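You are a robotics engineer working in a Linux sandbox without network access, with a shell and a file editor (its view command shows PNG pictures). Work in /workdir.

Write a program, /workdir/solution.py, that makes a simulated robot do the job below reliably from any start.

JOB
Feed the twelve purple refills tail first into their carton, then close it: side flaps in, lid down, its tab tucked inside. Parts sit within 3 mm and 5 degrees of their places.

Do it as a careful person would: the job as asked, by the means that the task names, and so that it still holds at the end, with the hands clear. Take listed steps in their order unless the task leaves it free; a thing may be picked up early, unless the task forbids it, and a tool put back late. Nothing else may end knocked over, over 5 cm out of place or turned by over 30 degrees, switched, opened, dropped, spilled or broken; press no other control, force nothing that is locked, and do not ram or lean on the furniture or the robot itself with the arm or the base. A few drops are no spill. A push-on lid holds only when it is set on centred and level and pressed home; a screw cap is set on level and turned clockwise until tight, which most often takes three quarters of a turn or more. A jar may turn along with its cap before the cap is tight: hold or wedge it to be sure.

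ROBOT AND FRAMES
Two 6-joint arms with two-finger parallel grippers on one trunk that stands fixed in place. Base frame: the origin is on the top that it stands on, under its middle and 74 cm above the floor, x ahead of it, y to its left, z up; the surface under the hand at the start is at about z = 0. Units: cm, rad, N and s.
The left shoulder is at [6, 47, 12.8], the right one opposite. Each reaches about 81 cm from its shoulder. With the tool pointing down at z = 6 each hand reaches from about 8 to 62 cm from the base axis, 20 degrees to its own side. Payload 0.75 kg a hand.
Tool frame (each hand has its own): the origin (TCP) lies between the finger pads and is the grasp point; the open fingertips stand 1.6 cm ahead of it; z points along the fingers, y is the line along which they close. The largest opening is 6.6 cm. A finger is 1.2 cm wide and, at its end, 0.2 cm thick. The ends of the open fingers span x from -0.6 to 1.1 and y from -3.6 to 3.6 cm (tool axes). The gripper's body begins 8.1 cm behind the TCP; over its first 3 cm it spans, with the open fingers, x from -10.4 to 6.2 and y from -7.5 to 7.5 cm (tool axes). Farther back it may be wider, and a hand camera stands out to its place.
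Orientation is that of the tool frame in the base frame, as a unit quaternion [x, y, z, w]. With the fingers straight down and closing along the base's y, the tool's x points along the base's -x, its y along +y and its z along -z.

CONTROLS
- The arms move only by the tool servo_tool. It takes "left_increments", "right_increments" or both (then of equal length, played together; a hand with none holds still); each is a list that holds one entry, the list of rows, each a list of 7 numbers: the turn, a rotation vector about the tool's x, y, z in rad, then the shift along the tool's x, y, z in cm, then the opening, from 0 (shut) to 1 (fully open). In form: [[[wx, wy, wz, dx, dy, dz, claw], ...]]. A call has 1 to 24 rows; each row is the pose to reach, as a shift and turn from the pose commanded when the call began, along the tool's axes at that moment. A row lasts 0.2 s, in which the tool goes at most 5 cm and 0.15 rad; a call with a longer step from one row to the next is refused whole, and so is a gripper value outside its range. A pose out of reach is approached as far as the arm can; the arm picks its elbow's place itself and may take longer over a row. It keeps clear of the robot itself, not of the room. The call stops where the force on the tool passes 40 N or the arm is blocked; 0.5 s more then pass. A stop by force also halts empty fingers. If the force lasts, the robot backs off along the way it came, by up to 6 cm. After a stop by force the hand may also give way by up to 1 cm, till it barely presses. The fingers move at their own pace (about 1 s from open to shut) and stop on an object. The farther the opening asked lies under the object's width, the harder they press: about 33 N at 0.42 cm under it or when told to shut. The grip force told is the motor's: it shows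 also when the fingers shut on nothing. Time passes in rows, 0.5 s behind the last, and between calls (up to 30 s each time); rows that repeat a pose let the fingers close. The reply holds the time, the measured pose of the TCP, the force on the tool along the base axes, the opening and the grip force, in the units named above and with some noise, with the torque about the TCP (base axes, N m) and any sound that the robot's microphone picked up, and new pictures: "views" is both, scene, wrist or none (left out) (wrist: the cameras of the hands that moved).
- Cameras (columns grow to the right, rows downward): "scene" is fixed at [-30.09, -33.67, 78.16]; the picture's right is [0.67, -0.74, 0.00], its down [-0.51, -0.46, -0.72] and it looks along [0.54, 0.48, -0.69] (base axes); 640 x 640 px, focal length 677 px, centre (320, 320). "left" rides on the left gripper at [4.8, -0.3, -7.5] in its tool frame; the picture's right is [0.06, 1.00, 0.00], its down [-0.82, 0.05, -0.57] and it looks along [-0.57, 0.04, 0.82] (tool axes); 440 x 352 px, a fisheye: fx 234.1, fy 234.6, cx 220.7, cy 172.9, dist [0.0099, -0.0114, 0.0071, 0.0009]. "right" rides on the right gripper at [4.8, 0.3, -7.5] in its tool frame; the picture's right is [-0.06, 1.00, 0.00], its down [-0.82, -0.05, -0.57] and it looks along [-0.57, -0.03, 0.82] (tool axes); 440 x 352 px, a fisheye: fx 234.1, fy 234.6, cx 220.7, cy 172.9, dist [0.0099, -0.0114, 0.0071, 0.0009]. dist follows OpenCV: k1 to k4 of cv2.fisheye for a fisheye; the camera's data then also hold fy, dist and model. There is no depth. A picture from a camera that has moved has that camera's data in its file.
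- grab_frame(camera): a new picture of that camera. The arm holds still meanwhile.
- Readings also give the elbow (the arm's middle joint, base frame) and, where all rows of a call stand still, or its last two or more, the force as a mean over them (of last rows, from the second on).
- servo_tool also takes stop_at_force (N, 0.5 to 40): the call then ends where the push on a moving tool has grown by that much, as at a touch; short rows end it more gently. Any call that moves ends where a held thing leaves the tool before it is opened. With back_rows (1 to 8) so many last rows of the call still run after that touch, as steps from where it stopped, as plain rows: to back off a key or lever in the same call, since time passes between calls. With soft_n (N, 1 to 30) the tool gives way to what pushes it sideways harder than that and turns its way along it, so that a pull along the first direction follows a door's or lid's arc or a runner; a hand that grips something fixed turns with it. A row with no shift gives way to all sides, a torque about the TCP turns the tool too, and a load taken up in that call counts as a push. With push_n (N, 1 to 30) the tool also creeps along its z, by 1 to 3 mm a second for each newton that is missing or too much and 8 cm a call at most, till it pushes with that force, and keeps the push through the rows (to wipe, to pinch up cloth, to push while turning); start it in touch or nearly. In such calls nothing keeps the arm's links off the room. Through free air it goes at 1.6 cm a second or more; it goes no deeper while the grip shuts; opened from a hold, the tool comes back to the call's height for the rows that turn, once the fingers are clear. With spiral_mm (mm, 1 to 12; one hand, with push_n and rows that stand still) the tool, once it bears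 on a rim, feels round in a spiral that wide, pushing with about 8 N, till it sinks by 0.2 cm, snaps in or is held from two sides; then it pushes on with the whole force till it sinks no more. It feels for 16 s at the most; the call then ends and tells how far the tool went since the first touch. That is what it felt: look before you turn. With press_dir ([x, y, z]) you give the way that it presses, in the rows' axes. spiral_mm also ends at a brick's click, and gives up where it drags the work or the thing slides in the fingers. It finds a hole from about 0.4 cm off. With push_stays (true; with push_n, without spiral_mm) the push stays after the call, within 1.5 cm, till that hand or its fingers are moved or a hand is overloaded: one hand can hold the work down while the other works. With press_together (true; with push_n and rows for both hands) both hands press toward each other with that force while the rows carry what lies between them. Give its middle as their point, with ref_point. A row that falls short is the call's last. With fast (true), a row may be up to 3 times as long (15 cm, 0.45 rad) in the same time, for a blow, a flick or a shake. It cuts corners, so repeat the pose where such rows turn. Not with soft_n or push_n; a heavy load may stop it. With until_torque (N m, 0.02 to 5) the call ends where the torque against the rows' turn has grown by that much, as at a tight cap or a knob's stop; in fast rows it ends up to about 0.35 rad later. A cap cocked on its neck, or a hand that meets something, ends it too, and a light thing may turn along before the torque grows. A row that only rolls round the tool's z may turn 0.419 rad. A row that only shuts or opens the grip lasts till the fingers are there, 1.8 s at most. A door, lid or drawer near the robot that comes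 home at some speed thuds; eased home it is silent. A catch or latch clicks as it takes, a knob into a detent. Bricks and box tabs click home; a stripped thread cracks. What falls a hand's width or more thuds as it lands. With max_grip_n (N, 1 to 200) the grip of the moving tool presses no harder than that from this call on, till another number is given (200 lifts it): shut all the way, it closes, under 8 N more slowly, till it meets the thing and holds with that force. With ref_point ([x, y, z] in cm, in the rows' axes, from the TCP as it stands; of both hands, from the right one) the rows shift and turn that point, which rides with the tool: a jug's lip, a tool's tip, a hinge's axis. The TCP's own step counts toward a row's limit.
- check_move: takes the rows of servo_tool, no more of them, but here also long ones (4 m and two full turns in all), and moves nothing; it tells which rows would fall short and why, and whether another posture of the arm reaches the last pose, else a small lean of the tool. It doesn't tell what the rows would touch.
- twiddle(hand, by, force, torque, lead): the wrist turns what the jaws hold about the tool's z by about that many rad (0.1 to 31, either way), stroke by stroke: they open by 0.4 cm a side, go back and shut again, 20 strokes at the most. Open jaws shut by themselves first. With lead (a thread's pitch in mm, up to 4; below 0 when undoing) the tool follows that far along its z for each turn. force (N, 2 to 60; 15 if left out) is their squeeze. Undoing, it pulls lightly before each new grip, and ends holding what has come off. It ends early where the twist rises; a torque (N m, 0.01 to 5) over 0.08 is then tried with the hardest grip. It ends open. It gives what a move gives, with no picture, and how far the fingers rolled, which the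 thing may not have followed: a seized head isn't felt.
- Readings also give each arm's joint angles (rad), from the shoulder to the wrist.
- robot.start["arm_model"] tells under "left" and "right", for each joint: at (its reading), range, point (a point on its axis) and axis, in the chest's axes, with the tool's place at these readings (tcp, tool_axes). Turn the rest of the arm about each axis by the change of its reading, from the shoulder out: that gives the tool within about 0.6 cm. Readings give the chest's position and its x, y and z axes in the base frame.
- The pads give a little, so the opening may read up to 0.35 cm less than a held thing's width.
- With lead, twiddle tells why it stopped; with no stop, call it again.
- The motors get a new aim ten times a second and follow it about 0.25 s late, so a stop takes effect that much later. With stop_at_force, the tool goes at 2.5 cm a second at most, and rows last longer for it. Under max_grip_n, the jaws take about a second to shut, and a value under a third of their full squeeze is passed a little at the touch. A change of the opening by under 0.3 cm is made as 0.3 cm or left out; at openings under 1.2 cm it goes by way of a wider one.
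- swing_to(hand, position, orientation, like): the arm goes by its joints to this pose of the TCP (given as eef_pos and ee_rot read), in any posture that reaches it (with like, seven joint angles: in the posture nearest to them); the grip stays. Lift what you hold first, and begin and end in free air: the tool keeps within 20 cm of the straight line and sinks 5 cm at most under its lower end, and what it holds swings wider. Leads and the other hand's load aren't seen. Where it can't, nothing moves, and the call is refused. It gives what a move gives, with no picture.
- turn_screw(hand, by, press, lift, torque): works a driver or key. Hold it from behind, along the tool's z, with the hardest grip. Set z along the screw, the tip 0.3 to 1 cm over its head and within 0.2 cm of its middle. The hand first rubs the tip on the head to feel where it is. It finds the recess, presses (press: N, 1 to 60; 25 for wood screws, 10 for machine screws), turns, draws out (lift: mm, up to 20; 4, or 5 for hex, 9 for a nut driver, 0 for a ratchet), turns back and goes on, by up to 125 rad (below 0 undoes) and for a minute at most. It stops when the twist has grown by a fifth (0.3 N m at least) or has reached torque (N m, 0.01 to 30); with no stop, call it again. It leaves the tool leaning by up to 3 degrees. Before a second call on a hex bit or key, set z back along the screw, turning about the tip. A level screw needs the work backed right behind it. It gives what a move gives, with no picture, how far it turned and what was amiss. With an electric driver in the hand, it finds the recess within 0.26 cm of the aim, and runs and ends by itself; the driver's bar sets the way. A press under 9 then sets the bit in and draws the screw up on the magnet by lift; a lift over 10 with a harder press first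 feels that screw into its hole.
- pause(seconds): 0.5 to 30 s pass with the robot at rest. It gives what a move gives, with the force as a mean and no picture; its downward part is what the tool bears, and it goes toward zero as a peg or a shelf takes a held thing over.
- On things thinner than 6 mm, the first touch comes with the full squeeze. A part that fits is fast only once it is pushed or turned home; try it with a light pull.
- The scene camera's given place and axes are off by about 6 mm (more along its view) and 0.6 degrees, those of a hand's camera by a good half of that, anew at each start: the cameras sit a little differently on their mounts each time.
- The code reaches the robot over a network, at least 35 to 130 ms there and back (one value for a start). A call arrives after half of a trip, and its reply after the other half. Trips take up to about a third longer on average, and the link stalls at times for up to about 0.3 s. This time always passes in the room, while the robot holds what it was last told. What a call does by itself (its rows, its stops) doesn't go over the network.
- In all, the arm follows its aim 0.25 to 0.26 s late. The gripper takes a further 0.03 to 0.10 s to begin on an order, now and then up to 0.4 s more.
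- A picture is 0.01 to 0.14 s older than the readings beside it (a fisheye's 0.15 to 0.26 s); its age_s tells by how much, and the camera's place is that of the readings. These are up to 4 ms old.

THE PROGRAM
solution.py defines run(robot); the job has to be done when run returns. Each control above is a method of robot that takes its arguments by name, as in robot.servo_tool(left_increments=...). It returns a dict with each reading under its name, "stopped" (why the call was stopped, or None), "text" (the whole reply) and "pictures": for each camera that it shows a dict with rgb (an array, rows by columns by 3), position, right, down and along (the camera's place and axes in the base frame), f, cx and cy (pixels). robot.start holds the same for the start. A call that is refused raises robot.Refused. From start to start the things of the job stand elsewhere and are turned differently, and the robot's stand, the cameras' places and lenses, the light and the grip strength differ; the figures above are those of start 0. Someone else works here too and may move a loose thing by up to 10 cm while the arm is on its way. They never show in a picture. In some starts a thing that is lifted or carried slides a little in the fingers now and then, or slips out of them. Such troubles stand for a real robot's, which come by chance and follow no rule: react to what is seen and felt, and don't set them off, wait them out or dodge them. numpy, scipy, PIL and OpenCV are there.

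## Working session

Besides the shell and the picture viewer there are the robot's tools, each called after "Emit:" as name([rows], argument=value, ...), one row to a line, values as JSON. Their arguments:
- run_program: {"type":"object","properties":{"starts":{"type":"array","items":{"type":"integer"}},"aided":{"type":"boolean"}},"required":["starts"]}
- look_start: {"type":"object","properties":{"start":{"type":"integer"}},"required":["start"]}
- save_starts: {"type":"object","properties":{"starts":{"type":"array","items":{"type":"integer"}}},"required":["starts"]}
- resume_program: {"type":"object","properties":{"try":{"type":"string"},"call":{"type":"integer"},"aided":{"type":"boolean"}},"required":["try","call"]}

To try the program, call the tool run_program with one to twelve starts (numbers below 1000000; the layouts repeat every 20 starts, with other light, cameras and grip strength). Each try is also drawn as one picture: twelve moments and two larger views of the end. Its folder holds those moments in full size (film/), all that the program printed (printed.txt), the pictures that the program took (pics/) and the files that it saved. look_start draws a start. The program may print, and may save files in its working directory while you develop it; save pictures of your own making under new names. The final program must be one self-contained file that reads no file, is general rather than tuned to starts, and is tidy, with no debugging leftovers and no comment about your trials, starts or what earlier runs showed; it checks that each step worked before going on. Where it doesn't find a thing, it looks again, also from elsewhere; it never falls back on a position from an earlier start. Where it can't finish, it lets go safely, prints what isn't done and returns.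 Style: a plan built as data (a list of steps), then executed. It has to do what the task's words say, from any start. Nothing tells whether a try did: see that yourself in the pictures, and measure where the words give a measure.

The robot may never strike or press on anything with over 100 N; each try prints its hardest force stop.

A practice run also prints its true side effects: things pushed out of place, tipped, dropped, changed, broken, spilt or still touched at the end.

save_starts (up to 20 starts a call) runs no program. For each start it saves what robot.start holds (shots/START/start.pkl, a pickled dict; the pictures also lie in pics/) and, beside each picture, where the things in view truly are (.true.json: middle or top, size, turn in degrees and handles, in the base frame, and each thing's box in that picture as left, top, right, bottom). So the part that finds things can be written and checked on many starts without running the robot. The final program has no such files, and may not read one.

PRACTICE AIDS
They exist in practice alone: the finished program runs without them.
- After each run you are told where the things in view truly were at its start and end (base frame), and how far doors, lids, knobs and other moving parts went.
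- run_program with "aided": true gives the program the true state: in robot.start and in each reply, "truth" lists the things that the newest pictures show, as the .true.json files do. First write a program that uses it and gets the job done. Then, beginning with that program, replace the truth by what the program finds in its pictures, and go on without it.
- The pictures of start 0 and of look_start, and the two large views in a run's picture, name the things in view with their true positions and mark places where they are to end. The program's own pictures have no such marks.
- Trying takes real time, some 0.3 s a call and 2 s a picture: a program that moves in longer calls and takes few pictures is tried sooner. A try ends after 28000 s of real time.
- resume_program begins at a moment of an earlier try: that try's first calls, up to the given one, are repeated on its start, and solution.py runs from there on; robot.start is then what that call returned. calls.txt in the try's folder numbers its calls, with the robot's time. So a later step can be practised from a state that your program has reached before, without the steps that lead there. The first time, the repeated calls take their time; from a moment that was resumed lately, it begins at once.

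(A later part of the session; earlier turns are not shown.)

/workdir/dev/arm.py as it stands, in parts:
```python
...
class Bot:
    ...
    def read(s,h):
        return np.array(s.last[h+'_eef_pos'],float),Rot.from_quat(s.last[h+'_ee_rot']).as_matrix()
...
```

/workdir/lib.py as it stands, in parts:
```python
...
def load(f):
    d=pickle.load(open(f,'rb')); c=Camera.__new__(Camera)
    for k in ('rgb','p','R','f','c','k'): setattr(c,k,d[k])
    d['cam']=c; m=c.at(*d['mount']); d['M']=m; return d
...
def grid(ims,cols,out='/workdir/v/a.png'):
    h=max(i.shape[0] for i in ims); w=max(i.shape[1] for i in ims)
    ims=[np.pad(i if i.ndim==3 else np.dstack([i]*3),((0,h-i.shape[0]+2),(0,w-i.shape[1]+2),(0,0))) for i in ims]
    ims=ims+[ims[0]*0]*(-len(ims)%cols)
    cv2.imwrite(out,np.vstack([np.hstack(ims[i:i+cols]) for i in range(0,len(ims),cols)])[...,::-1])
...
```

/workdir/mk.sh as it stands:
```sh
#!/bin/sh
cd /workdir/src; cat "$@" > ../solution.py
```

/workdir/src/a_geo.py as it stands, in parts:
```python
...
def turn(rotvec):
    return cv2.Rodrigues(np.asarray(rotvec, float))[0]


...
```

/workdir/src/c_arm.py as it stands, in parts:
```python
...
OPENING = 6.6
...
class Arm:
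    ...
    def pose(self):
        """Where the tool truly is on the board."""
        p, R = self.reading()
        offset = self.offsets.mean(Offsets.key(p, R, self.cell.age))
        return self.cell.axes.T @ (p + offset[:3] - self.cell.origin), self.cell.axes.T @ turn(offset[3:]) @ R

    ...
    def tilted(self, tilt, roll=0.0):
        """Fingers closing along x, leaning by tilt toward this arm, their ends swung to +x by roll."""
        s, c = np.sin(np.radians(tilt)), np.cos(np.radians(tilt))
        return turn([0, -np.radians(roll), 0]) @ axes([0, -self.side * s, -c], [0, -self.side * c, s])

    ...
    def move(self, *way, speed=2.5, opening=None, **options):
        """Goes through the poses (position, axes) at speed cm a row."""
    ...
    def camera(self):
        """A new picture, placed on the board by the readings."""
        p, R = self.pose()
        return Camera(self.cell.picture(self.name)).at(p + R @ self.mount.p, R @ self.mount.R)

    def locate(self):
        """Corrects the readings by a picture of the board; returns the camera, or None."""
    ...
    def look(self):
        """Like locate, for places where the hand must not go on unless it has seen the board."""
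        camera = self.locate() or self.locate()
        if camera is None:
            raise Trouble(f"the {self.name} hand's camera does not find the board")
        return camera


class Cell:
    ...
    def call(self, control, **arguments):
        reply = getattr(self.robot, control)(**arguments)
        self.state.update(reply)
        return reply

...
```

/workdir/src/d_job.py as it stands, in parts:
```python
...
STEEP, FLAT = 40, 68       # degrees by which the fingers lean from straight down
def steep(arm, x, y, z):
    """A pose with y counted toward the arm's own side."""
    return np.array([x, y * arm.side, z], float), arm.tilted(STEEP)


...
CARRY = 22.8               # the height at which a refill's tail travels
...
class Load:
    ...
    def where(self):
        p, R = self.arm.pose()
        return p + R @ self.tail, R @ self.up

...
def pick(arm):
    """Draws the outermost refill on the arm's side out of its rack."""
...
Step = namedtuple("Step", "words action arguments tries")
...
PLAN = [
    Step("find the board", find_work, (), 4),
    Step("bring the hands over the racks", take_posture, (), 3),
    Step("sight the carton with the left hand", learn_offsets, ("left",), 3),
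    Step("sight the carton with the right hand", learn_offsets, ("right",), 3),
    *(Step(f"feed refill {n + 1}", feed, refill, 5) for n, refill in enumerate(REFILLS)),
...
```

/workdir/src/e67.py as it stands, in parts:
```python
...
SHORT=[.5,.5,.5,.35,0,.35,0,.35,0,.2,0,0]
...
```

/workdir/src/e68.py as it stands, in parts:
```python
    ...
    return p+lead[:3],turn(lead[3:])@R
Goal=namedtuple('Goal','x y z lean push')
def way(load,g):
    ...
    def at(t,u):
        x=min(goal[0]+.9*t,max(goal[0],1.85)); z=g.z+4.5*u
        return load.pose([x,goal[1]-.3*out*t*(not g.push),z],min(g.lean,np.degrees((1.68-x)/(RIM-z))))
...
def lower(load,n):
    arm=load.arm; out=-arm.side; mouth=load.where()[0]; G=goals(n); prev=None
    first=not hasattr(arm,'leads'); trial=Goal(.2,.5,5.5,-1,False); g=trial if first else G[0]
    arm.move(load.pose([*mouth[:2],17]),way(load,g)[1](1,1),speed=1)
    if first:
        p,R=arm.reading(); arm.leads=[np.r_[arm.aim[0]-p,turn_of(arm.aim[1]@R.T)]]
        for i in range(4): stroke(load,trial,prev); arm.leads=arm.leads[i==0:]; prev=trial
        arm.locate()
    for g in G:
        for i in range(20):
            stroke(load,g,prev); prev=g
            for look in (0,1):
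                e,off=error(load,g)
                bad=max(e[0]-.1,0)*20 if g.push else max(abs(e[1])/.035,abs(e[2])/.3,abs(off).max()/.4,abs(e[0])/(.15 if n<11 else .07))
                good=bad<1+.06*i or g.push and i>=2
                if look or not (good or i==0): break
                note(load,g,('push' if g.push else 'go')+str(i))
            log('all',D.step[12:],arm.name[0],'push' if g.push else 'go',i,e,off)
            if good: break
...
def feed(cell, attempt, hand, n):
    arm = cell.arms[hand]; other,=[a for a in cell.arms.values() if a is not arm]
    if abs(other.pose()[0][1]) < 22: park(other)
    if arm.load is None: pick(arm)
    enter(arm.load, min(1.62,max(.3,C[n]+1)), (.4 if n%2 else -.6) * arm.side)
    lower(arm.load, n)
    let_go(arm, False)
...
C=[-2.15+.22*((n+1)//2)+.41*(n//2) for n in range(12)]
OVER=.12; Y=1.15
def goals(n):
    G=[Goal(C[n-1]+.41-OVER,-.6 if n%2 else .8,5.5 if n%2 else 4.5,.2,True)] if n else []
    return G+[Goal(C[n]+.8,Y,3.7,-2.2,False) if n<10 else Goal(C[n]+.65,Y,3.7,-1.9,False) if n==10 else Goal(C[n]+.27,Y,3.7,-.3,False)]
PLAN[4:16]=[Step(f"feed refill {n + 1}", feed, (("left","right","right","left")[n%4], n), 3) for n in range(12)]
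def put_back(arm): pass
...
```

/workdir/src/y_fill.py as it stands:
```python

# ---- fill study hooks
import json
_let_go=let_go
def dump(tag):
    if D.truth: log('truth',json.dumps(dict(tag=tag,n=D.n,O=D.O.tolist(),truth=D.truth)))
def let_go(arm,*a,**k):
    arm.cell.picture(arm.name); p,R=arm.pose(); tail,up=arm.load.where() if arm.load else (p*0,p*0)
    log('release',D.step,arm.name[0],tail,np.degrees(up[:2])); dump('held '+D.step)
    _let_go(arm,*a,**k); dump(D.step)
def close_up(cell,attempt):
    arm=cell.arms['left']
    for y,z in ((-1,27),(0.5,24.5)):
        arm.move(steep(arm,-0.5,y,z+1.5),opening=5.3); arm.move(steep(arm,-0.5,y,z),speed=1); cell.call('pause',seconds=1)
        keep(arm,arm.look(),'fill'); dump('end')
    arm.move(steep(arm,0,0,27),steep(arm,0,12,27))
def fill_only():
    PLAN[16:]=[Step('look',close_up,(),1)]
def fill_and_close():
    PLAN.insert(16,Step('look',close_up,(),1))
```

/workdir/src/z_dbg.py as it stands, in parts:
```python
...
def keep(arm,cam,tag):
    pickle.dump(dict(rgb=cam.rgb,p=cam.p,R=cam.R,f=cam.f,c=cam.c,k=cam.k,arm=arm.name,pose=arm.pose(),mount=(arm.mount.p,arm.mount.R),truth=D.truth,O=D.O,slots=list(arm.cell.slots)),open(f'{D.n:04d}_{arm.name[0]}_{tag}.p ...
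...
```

```bash
cd /workdir; python3 sy.py 1-12 runs/092* | cut -c1-200; python3 fc.py err runs/092*; cat runs/092*/ob.txt; grep opened runs/092_start1021/all.txt | cut -c10- | tr '\n' ' '
```

```text
1 go0 e+0.09 y+0.03 | -> t-0+0  -1.7L2/3+1
2 push0 e+0.08 y-0.11 t-0+0  held-0.0 -2.1L2|0-7 | 2 go2 e+0.14 y+0.01 | -> t-0+0  0.0L1/13+3 0.6R1/10+0
3 push0 e-0.14 y+0.04 t-0+0  held-0.1 0.0L1/13+3 0.6R1/10+0 | 3 go1 e-0.08 y+0.02 | -> t-0+0  -1.6R3/5+0 0.9L2/7+0 1.1R3/7+2
4 push0 e+0.01 y-0.08 t-0+0  held+0.0 0.8L2/7+0 1.1R3/7+2 | 4 go3 e-0.06 y-0.02 | -> t-0+0  -1.4L1/5-1 1.0L2/6+0 1.2R2/6+2
5 push0 e+0.03 y-0.11 t-0+0  held-0.0 1.0L2/6+0 1.2R2/6+2 | 5 go0 e-0.05 y-0.01 | -> t-0+0  -1.0L2/5+0 1.3L3/4+0 1.5R3/4+2
6 push0 e+0.01 y+0.01 t-0+0  held-0.1 1.3L3/4+0 1.5R3/4+2 | 6 go1 e-0.02 y-0.01 | -> t-0+0  -0.7R2/5+0 1.5L2/3+0 1.8R3/2+0
7 push0 e+0.01 y+0.10 t-0+0  held-0.1 1.5L2/3+0 1.8R3/2+0 | 7 go0 e-0.07 y+0.02 | -> t-0+1  -0.4R3/5+0 1.8L2|0-5 1.9R3|0-3
8 push0 e+0.08 y+0.09 t-0+1  held-0.0 1.8L2|0-10 1.9R3|0-9 | 8 go4 e+0.02 y+0.03 | -> t+0+1  -0.1L1/5-1 1.9L2|0+3 2.0R3|0+5
9 push0 e-0.01 y-0.07 t+0+1  held+0.1 1.9L2|0+1 2.0R3|0+3 | 9 go0 e+0.01 y-0.00 | -> t+0+1  0.8L2/2+1 2.0R3|0-76 2.0L2|0+47
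10 push0 e+0.07 y+0.10 t+0+1  held-0.1 1.9L2|0+21 2.0R3|0+13 | 10 go0 e-0.07 y-0.00 | -> t+0+1  0.5R3/5+0 2.0L2|0+5 2.1R3|0+5
11 push0 e+0.08 y-0.04 t+0+1  held-0.0 2.0R3|0+7 2.0L2|0+2 | 11 go0 e-0.06 y-0.03 | -> t+0+1  0.8R1/4-1 2.0R3|0+5 2.0L2|0+30
12 push0 e-0.18 y-0.07 t+0+0  held-0.0 1.9L3|0-6 2.0R2|0+2 | 12 go2 e-0.07 y-0.00 | -> t+0+1  1.4L-3|0-3 2.0R3|0-13 2.0L2|0-9
092_start1021 bias {'l': [0.01, -0.0, -0.03], 'r': [-0.08, 0.08, -0.03]} strokes 36
feed t+0+1  -1.8R3|0-13 -1.7L2/1+0 -1.2R3/2+0 -1.2L2/1+5 -0.6L2/2+0 -0.5R3/2-12 0.1R3/2+0 0.1L2/2+1 0.5R3/2-2 1.4L-3|0-3 2.0R3|0-13 2.0L2|0-9
tipp t+5+1  -1.7R3/2+0 -1.6L2/1-4 -1.1L2/1-7 -1.0R3/1-6 -0.4R3/1+23 -0.4L2|0-25 0.2R3|0+13 0.3L2|0-55 1.2R2/3-2 1.6L-3/3-1 2.1R3/2-2 2.2L2/2-1
1 go2 e+0.09 y+0.04 | -> t+0+0  0.5L2/11+0
2 push0 e-0.11 y-0.14 t+0+0  held-0.1 1.7L1/3+0 | 2 go0 e+0.08 y-0.01 | -> t+0+0  -1.7R2/3+0 1.7L1/3+0
3 push0 e+0.01 y-0.01 t+0+0  held-0.1 -2.0R2|0-57 1.7L1/3+0 | 3 go1 e-0.12 y+0.03 | -> t-0+0  -2.1R2|0-30 -1.4R1/3+0 1.7L1/3+0
4 push0 e+0.07 y-0.08 t-0+0  held-0.0 -1.6R1/1+0 1.7L1/3+0 | 4 go3 e-0.02 y+0.01 | -> t-0+0  -1.6R1|0+0 -1.0L2/3+0 1.7L1/3+0
5 push1 e+0.05 y+0.12 t-0+0  held-0.0 -1.4L2|0+0 1.7L1/3+0 | 5 go1 e+0.11 y+0.03 | -> t-0+0  -1.5L3|0-5 -0.7L2/3+0 1.7L1/3+0
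6 push0 e-0.05 y+0.09 t-0+0  held-0.0 -1.1L2|0+3 1.7L1/3+0 | 6 go2 e+0.01 y+0.00 | -> t-0+0  -1.1L2|0+1 -0.5R2/3+0 1.7L1/3+0
7 push0 e+0.08 y+0.08 t-0+0  held-0.1 -0.8R2/1+0 1.7L1/3+0 | 7 go0 e-0.04 y+0.01 | -> t-0+0  -0.8R3/1+1 -0.1R0/4+4 1.8L0/1-3
8 push0 e+0.10 y-0.13 t-0+0  held-0.0 -0.4R0/1+0 1.8L0/1-3 | 8 go1 e+0.03 y+0.01 | -> t-0+0  -0.4R0/1+0 0.1L2/3+0 2.0L1|0+1
9 push0 e-0.01 y+0.02 t-0+0  held-0.1 -0.3L3/1+1 2.0L1|0+4 | 9 go4 e-0.11 y+0.02 | -> t-0+0  -0.1L3|0-3 0.5L2/2+1 2.1L2|0+3
10 push0 e+0.06 y+0.03 t-0+0  held-0.0 0.2L2/1+0 2.1L2|0+4 | 10 go0 e-0.01 y-0.00 | -> t+0+0  0.4L2|0+0 1.0R2/2-1 2.1L2|0+0
11 push1 e+0.09 y-0.08 t+0+0  held-0.0 0.5R3/1+0 2.1L2|0+0 | 11 go1 e+0.02 y+0.01 | -> t+0+0  0.6L2|0-4 1.2R1/2+0 2.1L1|0-6
12 push0 e+0.06 y-0.18 t+0+0  held-0.0 0.9R1/1+0 2.1L1|0-5 | 12 go2 e-0.02 y+0.01 | -> t-0+1  0.9R3|0-1 1.3L1/2+0 2.0L1|0+1
092_start1384 bias {'l': [-0.01, -0.05, -0.06], 'r': [-0.05, 0.02, -0.05]} strokes 42
feed t-0+1  -2.1R3|0+1 -1.6L2|0-8 -1.5R2|0-11 -0.9L2|0+9 -0.8R3|0+1 -0.3R0|0-8 -0.1L2|0-4 0.4R3|0+5 0.5L1|0+13 0.9R3|0-1 1.3L1/2+0 2.0L1|0+1
tipp t+5+1  -1.7R3/3-1 -1.3L2/3-2 -1.1R2/3-5 -0.6L1/3+1 -0.5R3/2-1 0.1R1/3-4 0.2L2/3-2 0.7R3/2-1 0.8L1/2+2 1.4R3/4-1 1.8L1/2-1 2.3L1/2-1
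092_start1021 t-0+1  dx +17 +17 -58 +22 -33 -33 -37 -37 -32 -32 -37 -27 | dy 1 0 0 6 1 0 0 1 1 0 0 1 | tw 9 12 -3 0 2 0 -12 -2 5 1 -9 0 | lean 002022121101 | worst 0.67 12.0
092_start1384 t-0+1  dx +37 -43 -38 +52 +27 -43 -27 +33 +28 -32 -27 +23 | dy 2 0 0 2 2 2 0 1 2 1 0 1 | tw 0 -1 2 -1 12 -9 0 -1 8 -12 0 -1 | lean 021011112222 | worst 0.57 12.2
F[-1.88 -2.36] B[ 4.72 -2.32] w6.60 0N lef 112.1 lid 119.4 rig 118.1 tuc 12 [2.6 0.1] [-5.2, 5.0, -0.6]
F[-1.9  -2.31] B[ 4.67 -2.3 ] w6.57 0N lef 112.1 lid 120.1 rig 118.1 tuc 12 [2.6 0.1] [-5.3, 5.3, -0.3]
 [-0.02 -0.01 -0.08] [-0.21 -0.21 -0.1 ]  [-0.03 -0.02 -0.05] [-0.07 -0.03 -0.18]  [-0.06 -0.   -0.11] [-0.08 -0.57 -0.12]  [-0.06  0.06 -0.11] [ 0.07 -0.18 -0.28]  [-0.08 -0.06 -0.14] [ 0.07  0.17 -0.23]  [-0.06  0.05 -0.07] [0.35 0.1  0.23]  [-0.05  0.03 -0.1 ] [ 0.18 -0.02  0.09]  [-0.08  0.06 -0.11] [ 0.33  0.34 -0.02]  [-0.04 -0.   -0.07] [-0.11 -0.11 -0.05]  [ 0.   -0.02 -0.05] [-0.07 -0.29  0.07]  [-0.04  0.   -0.05] [-0.06 -0.45  0.01]  [-0.1  -0.04 -0.19] [ 0.07  0.32 -0.28] 
```

```bash
cd /workdir; python3 - <<'E'
s=open('src/e68.py').read()
s=s.replace("Goal=namedtuple('Goal','x y z lean push')","Goal=namedtuple('Goal','x y z lean push room',defaults=[.9])")
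s=s.replace("x=min(goal[0]+.9*t,","x=min(goal[0]+g.room*t,")
a=s.index("def goals(n):"); b=s.index("PLAN[4:16]")
s=s[:a]+'''SHORT=[1.6,1.6,1.35,1.15,.9,.8,.8,.8,.8,.8,.65,.27]
def goals(n):
    G=[Goal(C[n-1]+.41-OVER,-.6 if n%2 else .8,5.5 if n%2 else 4.5,.2,True,.45+.56*SHORT[n-1])] if n else []
    return G+[Goal(C[n]+SHORT[n],Y,3.7,-np.degrees((SHORT[n]-.18)/15.8),False)]
'''+s[b:]
s=s.replace("trial=Goal(.2,.5,5.5,-1,False)","trial=Goal(.6,.5,5.5,-1,False)").replace("max(.3,C[n]+1)","max(.5,C[n]+1)")
open('src/e68.py','w').write(s)
E
./mk.sh a_geo.py b_board.py c_arm.py d_job.py z_dbg.py y_fill.py e68.py; python3 -c "import solution"
```

```text
(no output)
```

Emit:
run_program(starts=[1021,1384], aided=true)

```text
start 1021: the program ran to its end; ended at 645 s after 447 calls; force stops 0; side effects: none; picture: runs/093_start1021/film.png
truly, at the start (base frame, cm): purple ink refill middle [14.8, 14.0, 10.3], turned 180.0 degrees; purple ink refill middle [22.8, 14.0, 10.3], turned 180.0 degrees; purple ink refill middle [14.8, 18.5, 10.3], turned 180.0 degrees; purple ink refill middle [22.8, 18.5, 10.3], turned 180.0 degrees; purple ink refill middle [14.8, 23.0, 10.3], turned 180.0 degrees; purple ink refill middle [22.8, 23.0, 10.3], turned 180.0 degrees; purple ink refill middle [14.8, -13.0, 10.3], turned 180.0 degrees; purple ink refill middle [22.8, -13.0, 10.3], turned 180.0 degrees; purple ink refill middle [14.8, -17.5, 10.3], turned 180.0 degrees; purple ink refill middle [22.8, -17.5, 10.3], turned 180.0 degrees; purple ink refill middle [14.8, -22.0, 10.3], turned 180.0 degrees; purple ink refill middle [22.8, -22.0, 10.3], turned 180.0 degrees; purple ink carton tuck tab middle [23.4, 0.5, 24.1], turned to 12.0 degrees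 (shut 100.0, open 0.0); purple ink carton lid middle [22.0, 0.5, 21.7], turned to 122.0 degrees (shut 0.0, open 150.0); purple ink carton left flap middle [19.0, 3.6, 21.1], turned to 112.0 degrees (shut 0.0, open 140.0); purple ink carton right flap middle [19.0, -2.7, 21.0], turned to 118.0 degrees (shut 0.0, open 140.0)
truly, at the end (base frame, cm): purple ink refill middle [19.6, -0.5, 10.5], turned -167.0 degrees; purple ink refill middle [20.6, -0.7, 10.5], turned -180.0 degrees; purple ink refill middle [18.3, -0.7, 10.5], turned -171.0 degrees; purple ink refill middle [19.0, -0.7, 10.5], turned 179.0 degrees; purple ink refill middle [16.8, -0.6, 10.5], turned 6.0 degrees; purple ink refill middle [17.6, -0.8, 10.5], turned 178.0 degrees; purple ink refill middle [19.4, 1.8, 10.5], turned -177.0 degrees; purple ink refill middle [20.3, 1.8, 10.5], turned -180.0 degrees; purple ink refill middle [18.2, 1.8, 10.5], turned -178.0 degrees; purple ink refill middle [18.8, 1.8, 10.5], turned 179.0 degrees; purple ink refill middle [16.9, 1.8, 10.5], turned -176.0 degrees; purple ink refill middle [17.5, 1.6, 10.5], turned 173.0 degrees; purple ink carton left flap middle [18.9, 3.6, 21.1], turned to 112.1 degrees (shut 0.0, open 140.0); purple ink carton tuck tab middle [23.2, 0.5, 24.2], turned to 12.0 degrees (shut 100.0, open 0.0); purple ink carton lid middle [21.9, 0.5, 21.7], turned to 120.1 degrees (shut 0.0, open 150.0); purple ink carton right flap middle [18.9, -2.6, 21.0], turned to 118.1 degrees (shut 0.0, open 140.0)
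truly, parts that move: purple ink carton tuck tab turns from 100 (shut) to 0 (open) degrees: 12 at the start, 12 to 12 on the way, 12 at the end; purple ink carton lid turns from 0 (shut) to 150 (open) degrees: 122 at the start, 119.3 to 122 on the way, 120.1 at the end; purple ink carton left flap turns from 0 (shut) to 140 (open) degrees: 112 at the start, 112 to 112.1 on the way, 112.1 at the end; purple ink carton right flap turns from 0 (shut) to 140 (open) degrees: 118 at the start, 118 to 118.1 on the way, 118.1 at the end
feed refill 11: the refill's tail has caught at the mouth
Done: twelve refills are in the carton, and it is closed.
lef 112.1 lid 120.1 rig 118.1 tuc 12 [2. 0.]

start 1384: the program ran to its end; ended at 237 s after 165 calls; force stops 0; side effects: dozen refill is still touched; picture: runs/093_start1384/film.png
truly, at the start (base frame, cm): purple ink refill middle [14.8, 14.0, 10.3], turned -180.0 degrees; purple ink refill middle [22.8, 14.0, 10.3], turned -180.0 degrees; purple ink refill middle [14.8, 18.5, 10.3], turned -180.0 degrees; purple ink refill middle [22.8, 18.5, 10.3], turned -180.0 degrees; purple ink refill middle [14.8, 23.0, 10.3], turned -180.0 degrees; purple ink refill middle [22.8, 23.0, 10.3], turned -180.0 degrees; purple ink refill middle [14.8, -13.0, 10.3], turned -180.0 degrees; purple ink refill middle [22.8, -13.0, 10.3], turned -180.0 degrees; purple ink refill middle [14.8, -17.5, 10.3], turned -180.0 degrees; purple ink refill middle [22.8, -17.5, 10.3], turned -180.0 degrees; purple ink refill middle [14.8, -22.0, 10.3], turned -180.0 degrees; purple ink refill middle [22.8, -22.0, 10.3], turned -180.0 degrees; purple ink carton tuck tab middle [23.4, 0.5, 24.1], turned to 12.0 degrees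 (shut 100.0, open 0.0); purple ink carton lid middle [22.0, 0.5, 21.7], turned to 122.0 degrees (shut 0.0, open 150.0); purple ink carton right flap middle [19.0, -2.7, 21.0], turned to 118.0 degrees (shut 0.0, open 140.0); purple ink carton left flap middle [18.9, 3.6, 21.1], turned to 112.0 degrees (shut 0.0, open 140.0)
truly, at the end (base frame, cm): purple ink refill middle [14.8, 14.6, 10.3], turned 176.0 degrees; purple ink refill middle [22.8, 14.6, 10.3], turned 176.0 degrees; purple ink refill middle [14.8, 19.1, 10.3], turned 176.0 degrees; purple ink refill middle [22.8, 19.1, 10.3], turned 176.0 degrees; purple ink refill middle [20.2, -0.2, 10.5], turned -178.0 degrees; purple ink refill middle [19.3, 1.7, 31.2], turned 91.0 degrees; purple ink refill middle [14.8, -12.5, 10.3], turned 176.0 degrees; purple ink refill middle [22.8, -12.5, 10.3], turned 176.0 degrees; purple ink refill middle [14.8, -17.0, 10.3], turned 176.0 degrees; purple ink refill middle [22.8, -17.0, 10.3], turned 176.0 degrees; purple ink refill middle [20.3, 2.2, 10.5], turned -176.0 degrees; purple ink refill middle [17.5, 0.7, 10.5], turned 0.0 degrees; purple ink carton tuck tab middle [23.1, 1.0, 24.3], turned to 12.0 degrees (shut 100.0, open 0.0); purple ink carton lid middle [21.9, 1.0, 21.7], turned to 119.0 degrees (shut 0.0, open 150.0); purple ink carton right flap middle [18.9, -2.2, 21.0], turned to 118.1 degrees (shut 0.0, open 140.0); purple ink carton left flap middle [18.9, 2.9, 20.8], turned to 36.1 degrees (shut 0.0, open 140.0)
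truly, parts that move: purple ink carton tuck tab turns from 100 (shut) to 0 (open) degrees: 12 at the start, 12 to 12 on the way, 12 at the end; purple ink carton lid turns from 0 (shut) to 150 (open) degrees: 122 at the start, 119 to 122 on the way, 119 at the end; purple ink carton right flap turns from 0 (shut) to 140 (open) degrees: 118 at the start, 118 to 118.1 on the way, 118.1 at the end; purple ink carton left flap turns from 0 (shut) to 140 (open) degrees: 112 at the start, -0.1 to 112 on the way, 36.1 at the end
feed refill 4: the board has moved
feed refill 4: the refill's tail has caught at the mouth
feed refill 4: the refill's tail has caught at the mouth
Not done: feed refill 4; feed refill 5; feed refill 6; feed refill 7; feed refill 8; feed refill 9; feed refill 10; feed refill 11; feed refill 12; look; tip; look again
lef 27.8 lid 119.2 rig 118.1 tuc 12 [2.  0.5]
```

```bash
cd /workdir; python3 sy.py 1-12 runs/093* | cut -c1-200; python3 fc.py err runs/093*
```

```text
1 go4 e+0.06 y+0.02 | -> t-0+0  -1.4L1/5+0
2 push0 e+0.11 y+0.06 t-0+0  held-0.1 -2.1L1|0-60 | 2 go4 e-0.01 y+0.00 | -> t-0+1  -2.1L0|0+11 -1.3R2/5-1
3 push0 e+0.08 y+0.09 t-0+1  held+0.0 -2.0R3|0-8 -2.0L0|0+27 | 3 go4 e+0.02 y+0.00 | -> t-0+1  -2.0R3|0+5 -2.0L0|0-1 -1.0R1/5+1
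4 push1 e+0.09 y+0.16 t-0+1  held+0.1 -2.0L0|0+36 -1.5R1|0-9 | 4 go0 e-0.05 y+0.02 | -> t-0+1  -2.0L0|0+16 -1.5R1|0+10 -0.8L1/3+0
5 push0 e+0.14 y+0.00 t-0+1  held+0.0 -1.4R1|0-19 -1.4L2|0+9 | 5 go3 e+0.03 y+0.03 | -> t-0+0  -1.4L3|0-7 -1.3R0|0-8 -0.5L3/3+0
6 push0 e+0.14 y+0.09 t-0+0  held-0.0 -1.3R0|0-17 -0.8L3|0+4 | 6 go5 e-0.04 y-0.03 | -> t-0+0  -1.3L3|0-7 -0.8L2|0+0 -0.3R1/2+0
7 push0 e+0.13 y+0.01 t-0+0  held-0.0 -0.7R2|0+2 -0.7L2|0+15 | 7 go0 e-0.03 y-0.02 | -> t-0+0  -0.7R3|0+5 -0.7L2|0+10 0.0R2/3+0
8 push0 e+0.09 y-0.02 t-0+0  held+0.1 -0.7L2|0+14 -0.3R2|0-2 | 8 go2 e-0.04 y+0.01 | -> t-0+0  -0.7L3|0+10 -0.2R2|0+1 0.3L0/2+0
9 push0 e+0.04 y-0.08 t-0+0  held+0.1 -0.1R2|0-12 -0.1L1|0-28 | 9 go0 e+0.02 y+0.02 | -> t-0+0  -0.1L2|0+8 0.0R2|0-11 0.7L1/3+1
10 push0 e+0.06 y+0.03 t-0+0  held-0.0 -0.1L2/1-7 0.4L0/1-6 | 10 go1 e-0.04 y-0.02 | -> t-0+0  0.0L3|0-5 0.5L0|0+0 1.2R0/1+5
11 push0 e+0.07 y-0.05 t-0+0  held-0.0 0.5R3/1+1 0.5L0|0+14 | 11 go3 e-0.11 y+0.01 | -> t-0+0  0.6R3|0+6 0.7L-1|0+35 1.3R0/2+0
12 push0 e+0.06 y-0.09 t-0+0  held+0.0 0.5L0/1+13 1.0R0/1+2 | 12 go5 e-0.04 y+0.00 | -> t-0+0  0.7L1|0+13 1.1R3|0+1 1.4L2|0+0
093_start1021 bias {'l': [0.04, -0.02, -0.01], 'r': [-0.06, 0.02, -0.02]} strokes 55
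feed t-0+0  -2.0R3|0+30 -2.0L1|0-10 -1.4R1|0-6 -1.4L2|0-7 -0.8R3|0+11 -0.7L2|0+6 -0.2R3|0+0 0.0L2|0-4 0.5R3|0+13 0.7L1|0+13 1.1R3|0+1 1.4L2|0+0
tipp t+5+0  -1.7R3/2-1 -1.7L1/2-1 -1.0R1/2-3 -1.0L3/2-2 -0.4R3/2-1 -0.3L2/2+0 0.2R3/3-2 0.4L3/3-2 0.8R3/2+0 1.0L1/2+1 1.4R3/3-1 2.1L2/4-1
1 go2 e-0.08 y+0.00 | -> t-0+0  -1.5L2/5+0
2 push0 e+0.08 y-0.07 t-0+0  held-0.0 -2.1L2|0-78 | 2 go1 e-0.01 y-0.03 | -> t-0+0  0.0L1/13+2 0.9R2/8+0
3 push1 e-0.03 y-0.21 t-0+5  held-0.1 0.7L-5/8+6 0.9R7/8+2 | 3 go3 e+0.04 y-0.02 | -> t-0+5  -1.3R-8/6+0 1.4L-3/4+1 1.5R8/3+4
093_start1384 bias {'l': [0.13, -0.12, -0.64], 'r': [-0.09, -0.16, 0.04]} strokes 12
093_start1021 t-0+0  dx +17 -13 -38 -18 -13 -33 -27 -17 -22 -32 -27 -37 | dy 1 0 0 3 1 0 0 1 0 2 0 2 | tw 0 0 3 13 -1 -1 2 9 -2 -7 4 6 | lean 231111111110 | worst 0.44 13.0
runs/093_start1384 no end
```

```bash
cd /workdir; cat > src/e69.py <<'E'
def show(cell,attempt):
    L,R=cell.arms['left'],cell.arms['right']
    L.move(steep(L,0,20,30))
    for yaw,tilt,z in ((55,70,16),(35,70,16),(55,70,9)):
        Rm=turn([0,0,np.radians(yaw)])@L.tilted(tilt)
        d=turn([0,0,np.radians(yaw)])@np.array([0,-1,0])
        p=np.array([-4,22.5,z])-4.5*d
        L.move((p-3*d+[0,0,16],Rm)); L.move((p-3*d,Rm),speed=1.5); L.move((p,Rm),speed=1); cell.call('pause',seconds=1); keep(L,L.locate() or L.camera(),'face'); L.move((p-4*d,Rm)); L.move((p-4*d+[0,0,18],Rm))
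PLAN[2:]=[Step('show',show,(),1)]
E
./mk.sh a_geo.py b_board.py c_arm.py d_job.py z_dbg.py e69.py; python3 -c "import solution"
```

```text
(no output)
```

Emit:
run_program(starts=[1021], aided=true)

```text
start 1021: the program ran to its end; ended at 40 s after 42 calls; force stops 0; side effects: none; picture: runs/094_start1021/film.png
truly, at the start (base frame, cm): purple ink refill middle [14.8, 14.0, 10.3], turned 180.0 degrees; purple ink refill middle [22.8, 14.0, 10.3], turned 180.0 degrees; purple ink refill middle [14.8, 18.5, 10.3], turned 180.0 degrees; purple ink refill middle [22.8, 18.5, 10.3], turned 180.0 degrees; purple ink refill middle [14.8, 23.0, 10.3], turned 180.0 degrees; purple ink refill middle [22.8, 23.0, 10.3], turned 180.0 degrees; purple ink refill middle [14.8, -13.0, 10.3], turned 180.0 degrees; purple ink refill middle [22.8, -13.0, 10.3], turned 180.0 degrees; purple ink refill middle [14.8, -17.5, 10.3], turned 180.0 degrees; purple ink refill middle [22.8, -17.5, 10.3], turned 180.0 degrees; purple ink refill middle [14.8, -22.0, 10.3], turned 180.0 degrees; purple ink refill middle [22.8, -22.0, 10.3], turned 180.0 degrees; purple ink carton tuck tab middle [23.4, 0.5, 24.1], turned to 12.0 degrees (shut 100.0, open 0.0); purple ink carton lid middle [22.0, 0.5, 21.7], turned to 122.0 degrees (shut 0.0, open 150.0); purple ink carton left flap middle [19.0, 3.6, 21.1], turned to 112.0 degrees (shut 0.0, open 140.0); purple ink carton right flap middle [19.0, -2.7, 21.0], turned to 118.0 degrees (shut 0.0, open 140.0)
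truly, at the end (base frame, cm): purple ink refill middle [14.8, 14.0, 10.3], turned 180.0 degrees; purple ink refill middle [22.8, 14.0, 10.3], turned 180.0 degrees; purple ink refill middle [14.8, 18.5, 10.3], turned 180.0 degrees; purple ink refill middle [22.8, 18.5, 10.3], turned 180.0 degrees; purple ink refill middle [14.8, 23.0, 10.3], turned 180.0 degrees; purple ink refill middle [22.8, 23.0, 10.3], turned 180.0 degrees; purple ink refill middle [14.8, -13.0, 10.3], turned 180.0 degrees; purple ink refill middle [22.8, -13.0, 10.3], turned 180.0 degrees; purple ink refill middle [14.8, -17.5, 10.3], turned 180.0 degrees; purple ink refill middle [22.8, -17.5, 10.3], turned 180.0 degrees; purple ink refill middle [14.8, -22.0, 10.3], turned 180.0 degrees; purple ink refill middle [22.8, -22.0, 10.3], turned 180.0 degrees; purple ink carton right flap middle [19.0, -2.7, 21.0], turned to 118.0 degrees (shut 0.0, open 140.0); purple ink carton tuck tab middle [23.4, 0.5, 24.1], turned to 12.0 degrees (shut 100.0, open 0.0); purple ink carton lid middle [22.0, 0.5, 21.7], turned to 122.0 degrees (shut 0.0, open 150.0); purple ink carton left flap middle [19.0, 3.6, 21.1], turned to 112.0 degrees (shut 0.0, open 140.0)
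truly, parts that move: purple ink carton tuck tab turns from 100 (shut) to 0 (open) degrees: 12 at the start, 12 to 12 on the way, 12 at the end; purple ink carton lid turns from 0 (shut) to 150 (open) degrees: 122 at the start, 122 to 122 on the way, 122 at the end; purple ink carton left flap turns from 0 (shut) to 140 (open) degrees: 112 at the start, 112 to 112 on the way, 112 at the end; purple ink carton right flap turns from 0 (shut) to 140 (open) degrees: 118 at the start, 118 to 118 on the way, 118 at the end
Done: twelve refills are in the carton, and it is closed.
lef 112 lid 122 rig 118 tuc 12 [2.1 0. ]
```

```bash
cd /workdir; python3 - <<'E'
exec(open('lib.py').read())
ims=[]
for f in sorted(glob.glob('runs/094*/*face.pkl')):
    c=load(f)['cam']; print(c.p); ims.append(cv2.resize(c.rgb[:,110:330],None,fx=2.2,fy=2.2,interpolation=cv2.INTER_CUBIC))
grid(ims,3)
E
```

```text
[-3.28 25.84 38.59]
[ 2.01 45.37 46.03]
[ 1.85 45.32 46.16]
```

View /workdir/v/a.png

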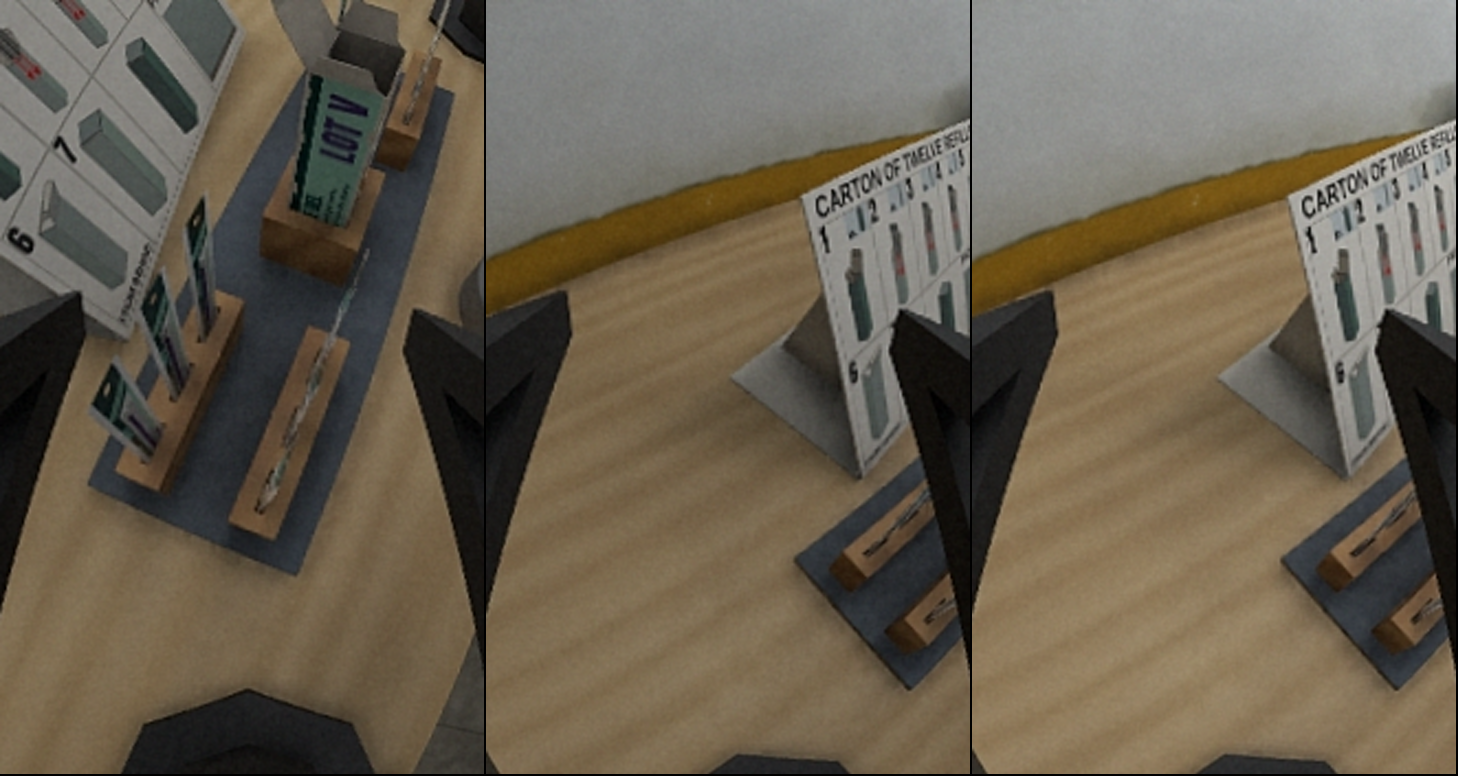

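```bash
cd /workdir; cat > src/e69.py <<'E'
def show(cell,attempt):
    L=cell.arms['left']; F=L.tilted(FLAT)
    L.move(steep(L,0,22,30),opening=0); L.look()
    L.move((np.array([0,27,26.]),F)); L.locate()
    for x,y,z in ((0,24,16),(0,22,16),(-1,23,14),(1,23,14)):
        L.move((np.array([x,y,z],float),F),speed=1); cell.call('pause',seconds=1); keep(L,L.locate() or L.camera(),'face')
    L.move((np.array([0,27,16.]),F),(np.array([0,27,28.]),F))
    L.move(steep(L,0,22,30)); pick(L); R=cell.arms['right']
    ld=L.load
    L.move(ld.pose([*ld.where()[0][:2],CARRY])); L.move(ld.pose([-7,5,CARRY]))
    p,Rm=ld.pose([0,0,0]); Z=turn([0,0,-.5]); L.move((np.array([-7,3,21.5])+Z@p,Z@Rm))
    R.move((np.array([0,-12,28.]),R.tilted(FLAT)),opening=OPENING); R.locate()
    for x,y,z in ((-3,-3,24),(-2,-1,24),(-2,-1,27)):
        R.move((np.array([x,y,z],float),R.tilted(85)),speed=1); cell.call('pause',seconds=1); keep(R,R.camera(),'face')
PLAN[2:]=[Step('show',show,(),1)]
E
./mk.sh a_geo.py b_board.py c_arm.py d_job.py z_dbg.py e69.py; python3 -c "import solution"
```

```text
(no output)
```

Emit:
run_program(starts=[1021], aided=true)

```text
start 1021: the program ran to its end; ended at 67 s after 58 calls; force stops 0; side effects: dozen refill is still touched; picture: runs/095_start1021/film.png
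truly, at the start (base frame, cm): purple ink refill middle [14.8, 14.0, 10.3], turned 180.0 degrees; purple ink refill middle [22.8, 14.0, 10.3], turned 180.0 degrees; purple ink refill middle [14.8, 18.5, 10.3], turned 180.0 degrees; purple ink refill middle [22.8, 18.5, 10.3], turned 180.0 degrees; purple ink refill middle [14.8, 23.0, 10.3], turned 180.0 degrees; purple ink refill middle [22.8, 23.0, 10.3], turned 180.0 degrees; purple ink refill middle [14.8, -13.0, 10.3], turned 180.0 degrees; purple ink refill middle [22.8, -13.0, 10.3], turned 180.0 degrees; purple ink refill middle [14.8, -17.5, 10.3], turned 180.0 degrees; purple ink refill middle [22.8, -17.5, 10.3], turned 180.0 degrees; purple ink refill middle [14.8, -22.0, 10.3], turned 180.0 degrees; purple ink refill middle [22.8, -22.0, 10.3], turned 180.0 degrees; purple ink carton tuck tab middle [23.4, 0.5, 24.1], turned to 12.0 degrees (shut 100.0, open 0.0); purple ink carton lid middle [22.0, 0.5, 21.7], turned to 122.0 degrees (shut 0.0, open 150.0); purple ink carton left flap middle [19.0, 3.6, 21.1], turned to 112.0 degrees (shut 0.0, open 140.0); purple ink carton right flap middle [19.0, -2.7, 21.0], turned to 118.0 degrees (shut 0.0, open 140.0)
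truly, at the end (base frame, cm): purple ink refill middle [14.6, 16.8, 10.3], turned -1.0 degrees; purple ink refill middle [22.4, 16.6, 10.3], turned -1.0 degrees; purple ink refill middle [14.7, 21.3, 10.3], turned -1.0 degrees; purple ink refill middle [22.8, 21.1, 10.3], turned 178.0 degrees; purple ink refill middle [11.9, 3.6, 30.6], turned 133.0 degrees; purple ink refill middle [22.9, 25.6, 10.3], turned 179.0 degrees; purple ink refill middle [13.7, -10.1, 10.3], turned -1.0 degrees; purple ink refill middle [21.8, -10.4, 10.3], turned -1.0 degrees; purple ink refill middle [13.6, -14.7, 10.3], turned -1.0 degrees; purple ink refill middle [21.7, -14.9, 10.3], turned -1.0 degrees; purple ink refill middle [13.6, -19.2, 10.3], turned -1.0 degrees; purple ink refill middle [21.6, -19.3, 10.3], turned -1.0 degrees; purple ink carton right flap middle [18.4, 0.1, 21.0], turned to 118.0 degrees (shut 0.0, open 140.0); purple ink carton tuck tab middle [22.9, 3.1, 24.2], turned to 12.0 degrees (shut 100.0, open 0.0); purple ink carton lid middle [21.6, 3.2, 21.7], turned to 121.7 degrees (shut 0.0, open 150.0); purple ink carton left flap middle [18.5, 6.3, 21.1], turned to 112.0 degrees (shut 0.0, open 140.0)
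truly, parts that move: purple ink carton tuck tab turns from 100 (shut) to 0 (open) degrees: 12 at the start, 12 to 12 on the way, 12 at the end; purple ink carton lid turns from 0 (shut) to 150 (open) degrees: 122 at the start, 121.7 to 122 on the way, 121.7 at the end; purple ink carton left flap turns from 0 (shut) to 140 (open) degrees: 112 at the start, 112 to 112 on the way, 112 at the end; purple ink carton right flap turns from 0 (shut) to 140 (open) degrees: 118 at the start, 118 to 118 on the way, 118 at the end
Done: twelve refills are in the carton, and it is closed.
lef 112 lid 121.7 rig 118 tuc 12 [1.6 2.7]
```

```bash
cd /workdir; python3 - <<'E'
exec(open('lib.py').read())
ims=[]
for f in sorted(glob.glob('runs/095*/*face.pkl')):
    c=load(f)['cam']; print(c.p); ims.append((255*(c.rgb/255)**.7).astype(np.uint8))
grid(ims,3)
E
```

```text
[ 0.63 28.86 23.48]
[ 0.42 26.99 23.56]
[-0.62 27.9  21.64]
[ 1.46 28.04 21.43]
[ -1.97 -10.57  29.71]
[-1.75 -8.19 29.15]
[-1.58 -8.12 32.71]
```

View /workdir/v/a.png

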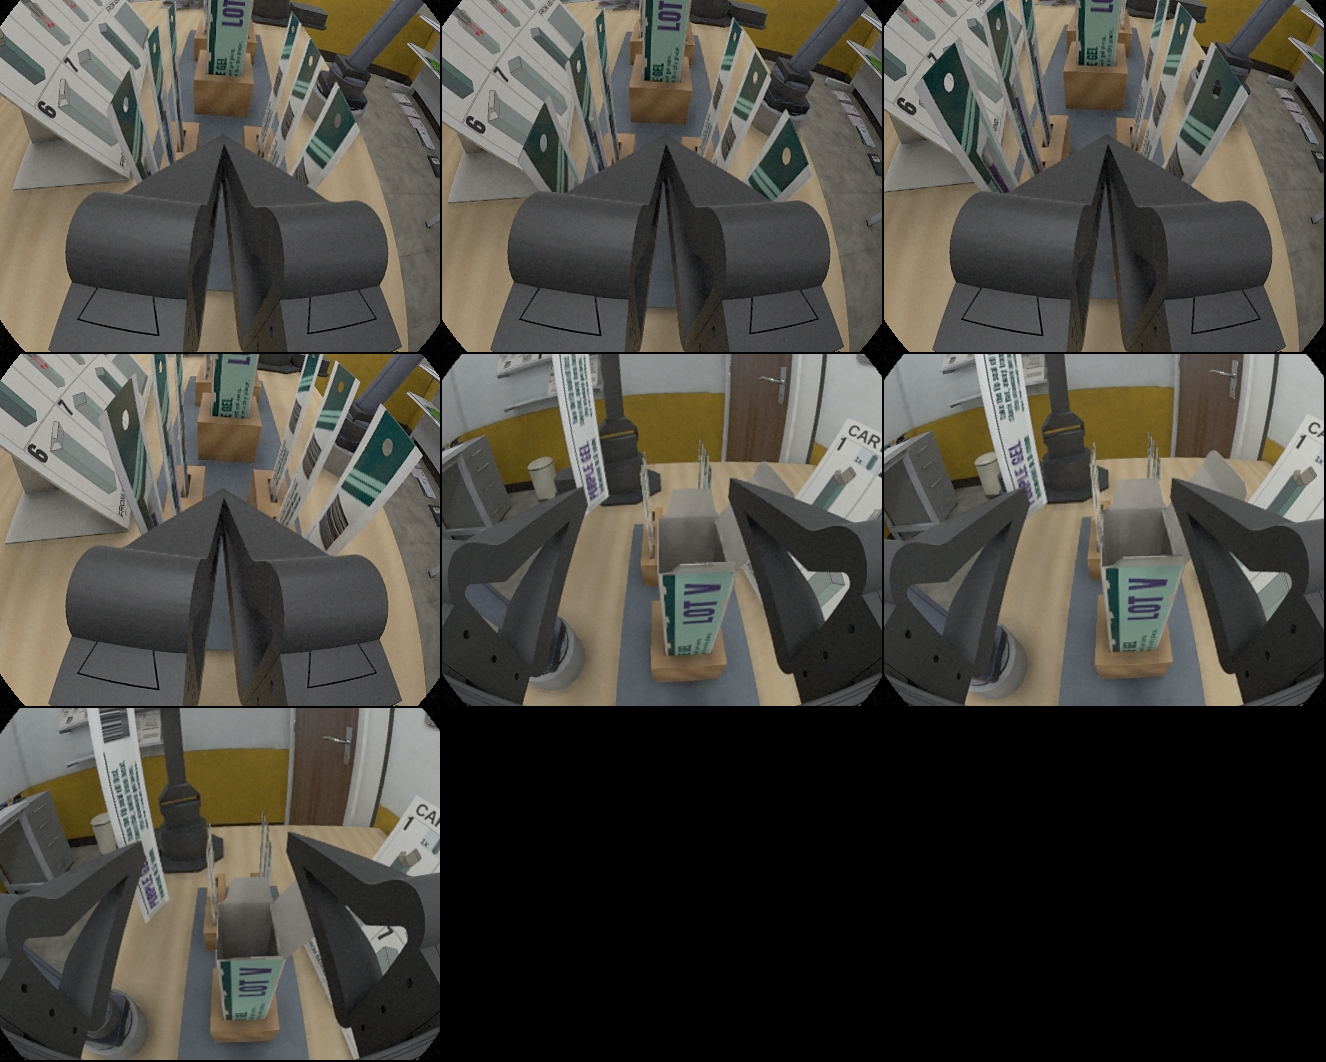

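```bash
cd /workdir; python3 - <<'E'
exec(open('lib.py').read())
fs=sorted(glob.glob('runs/095*/*face.pkl')); C=[load(f)['cam'] for f in fs]
def z(c,x0,x1,y0,y1,k): return cv2.resize((255*(c.rgb[y0:y1,x0:x1]/255)**.7).astype(np.uint8),None,fx=k,fy=k,interpolation=cv2.INTER_CUBIC)
grid([z(C[2],20,200,0,210,3.2),z(C[3],270,430,20,210,3.4),z(C[6],80,190,0,220,3)],3)
E
```

```text
(no output)
```

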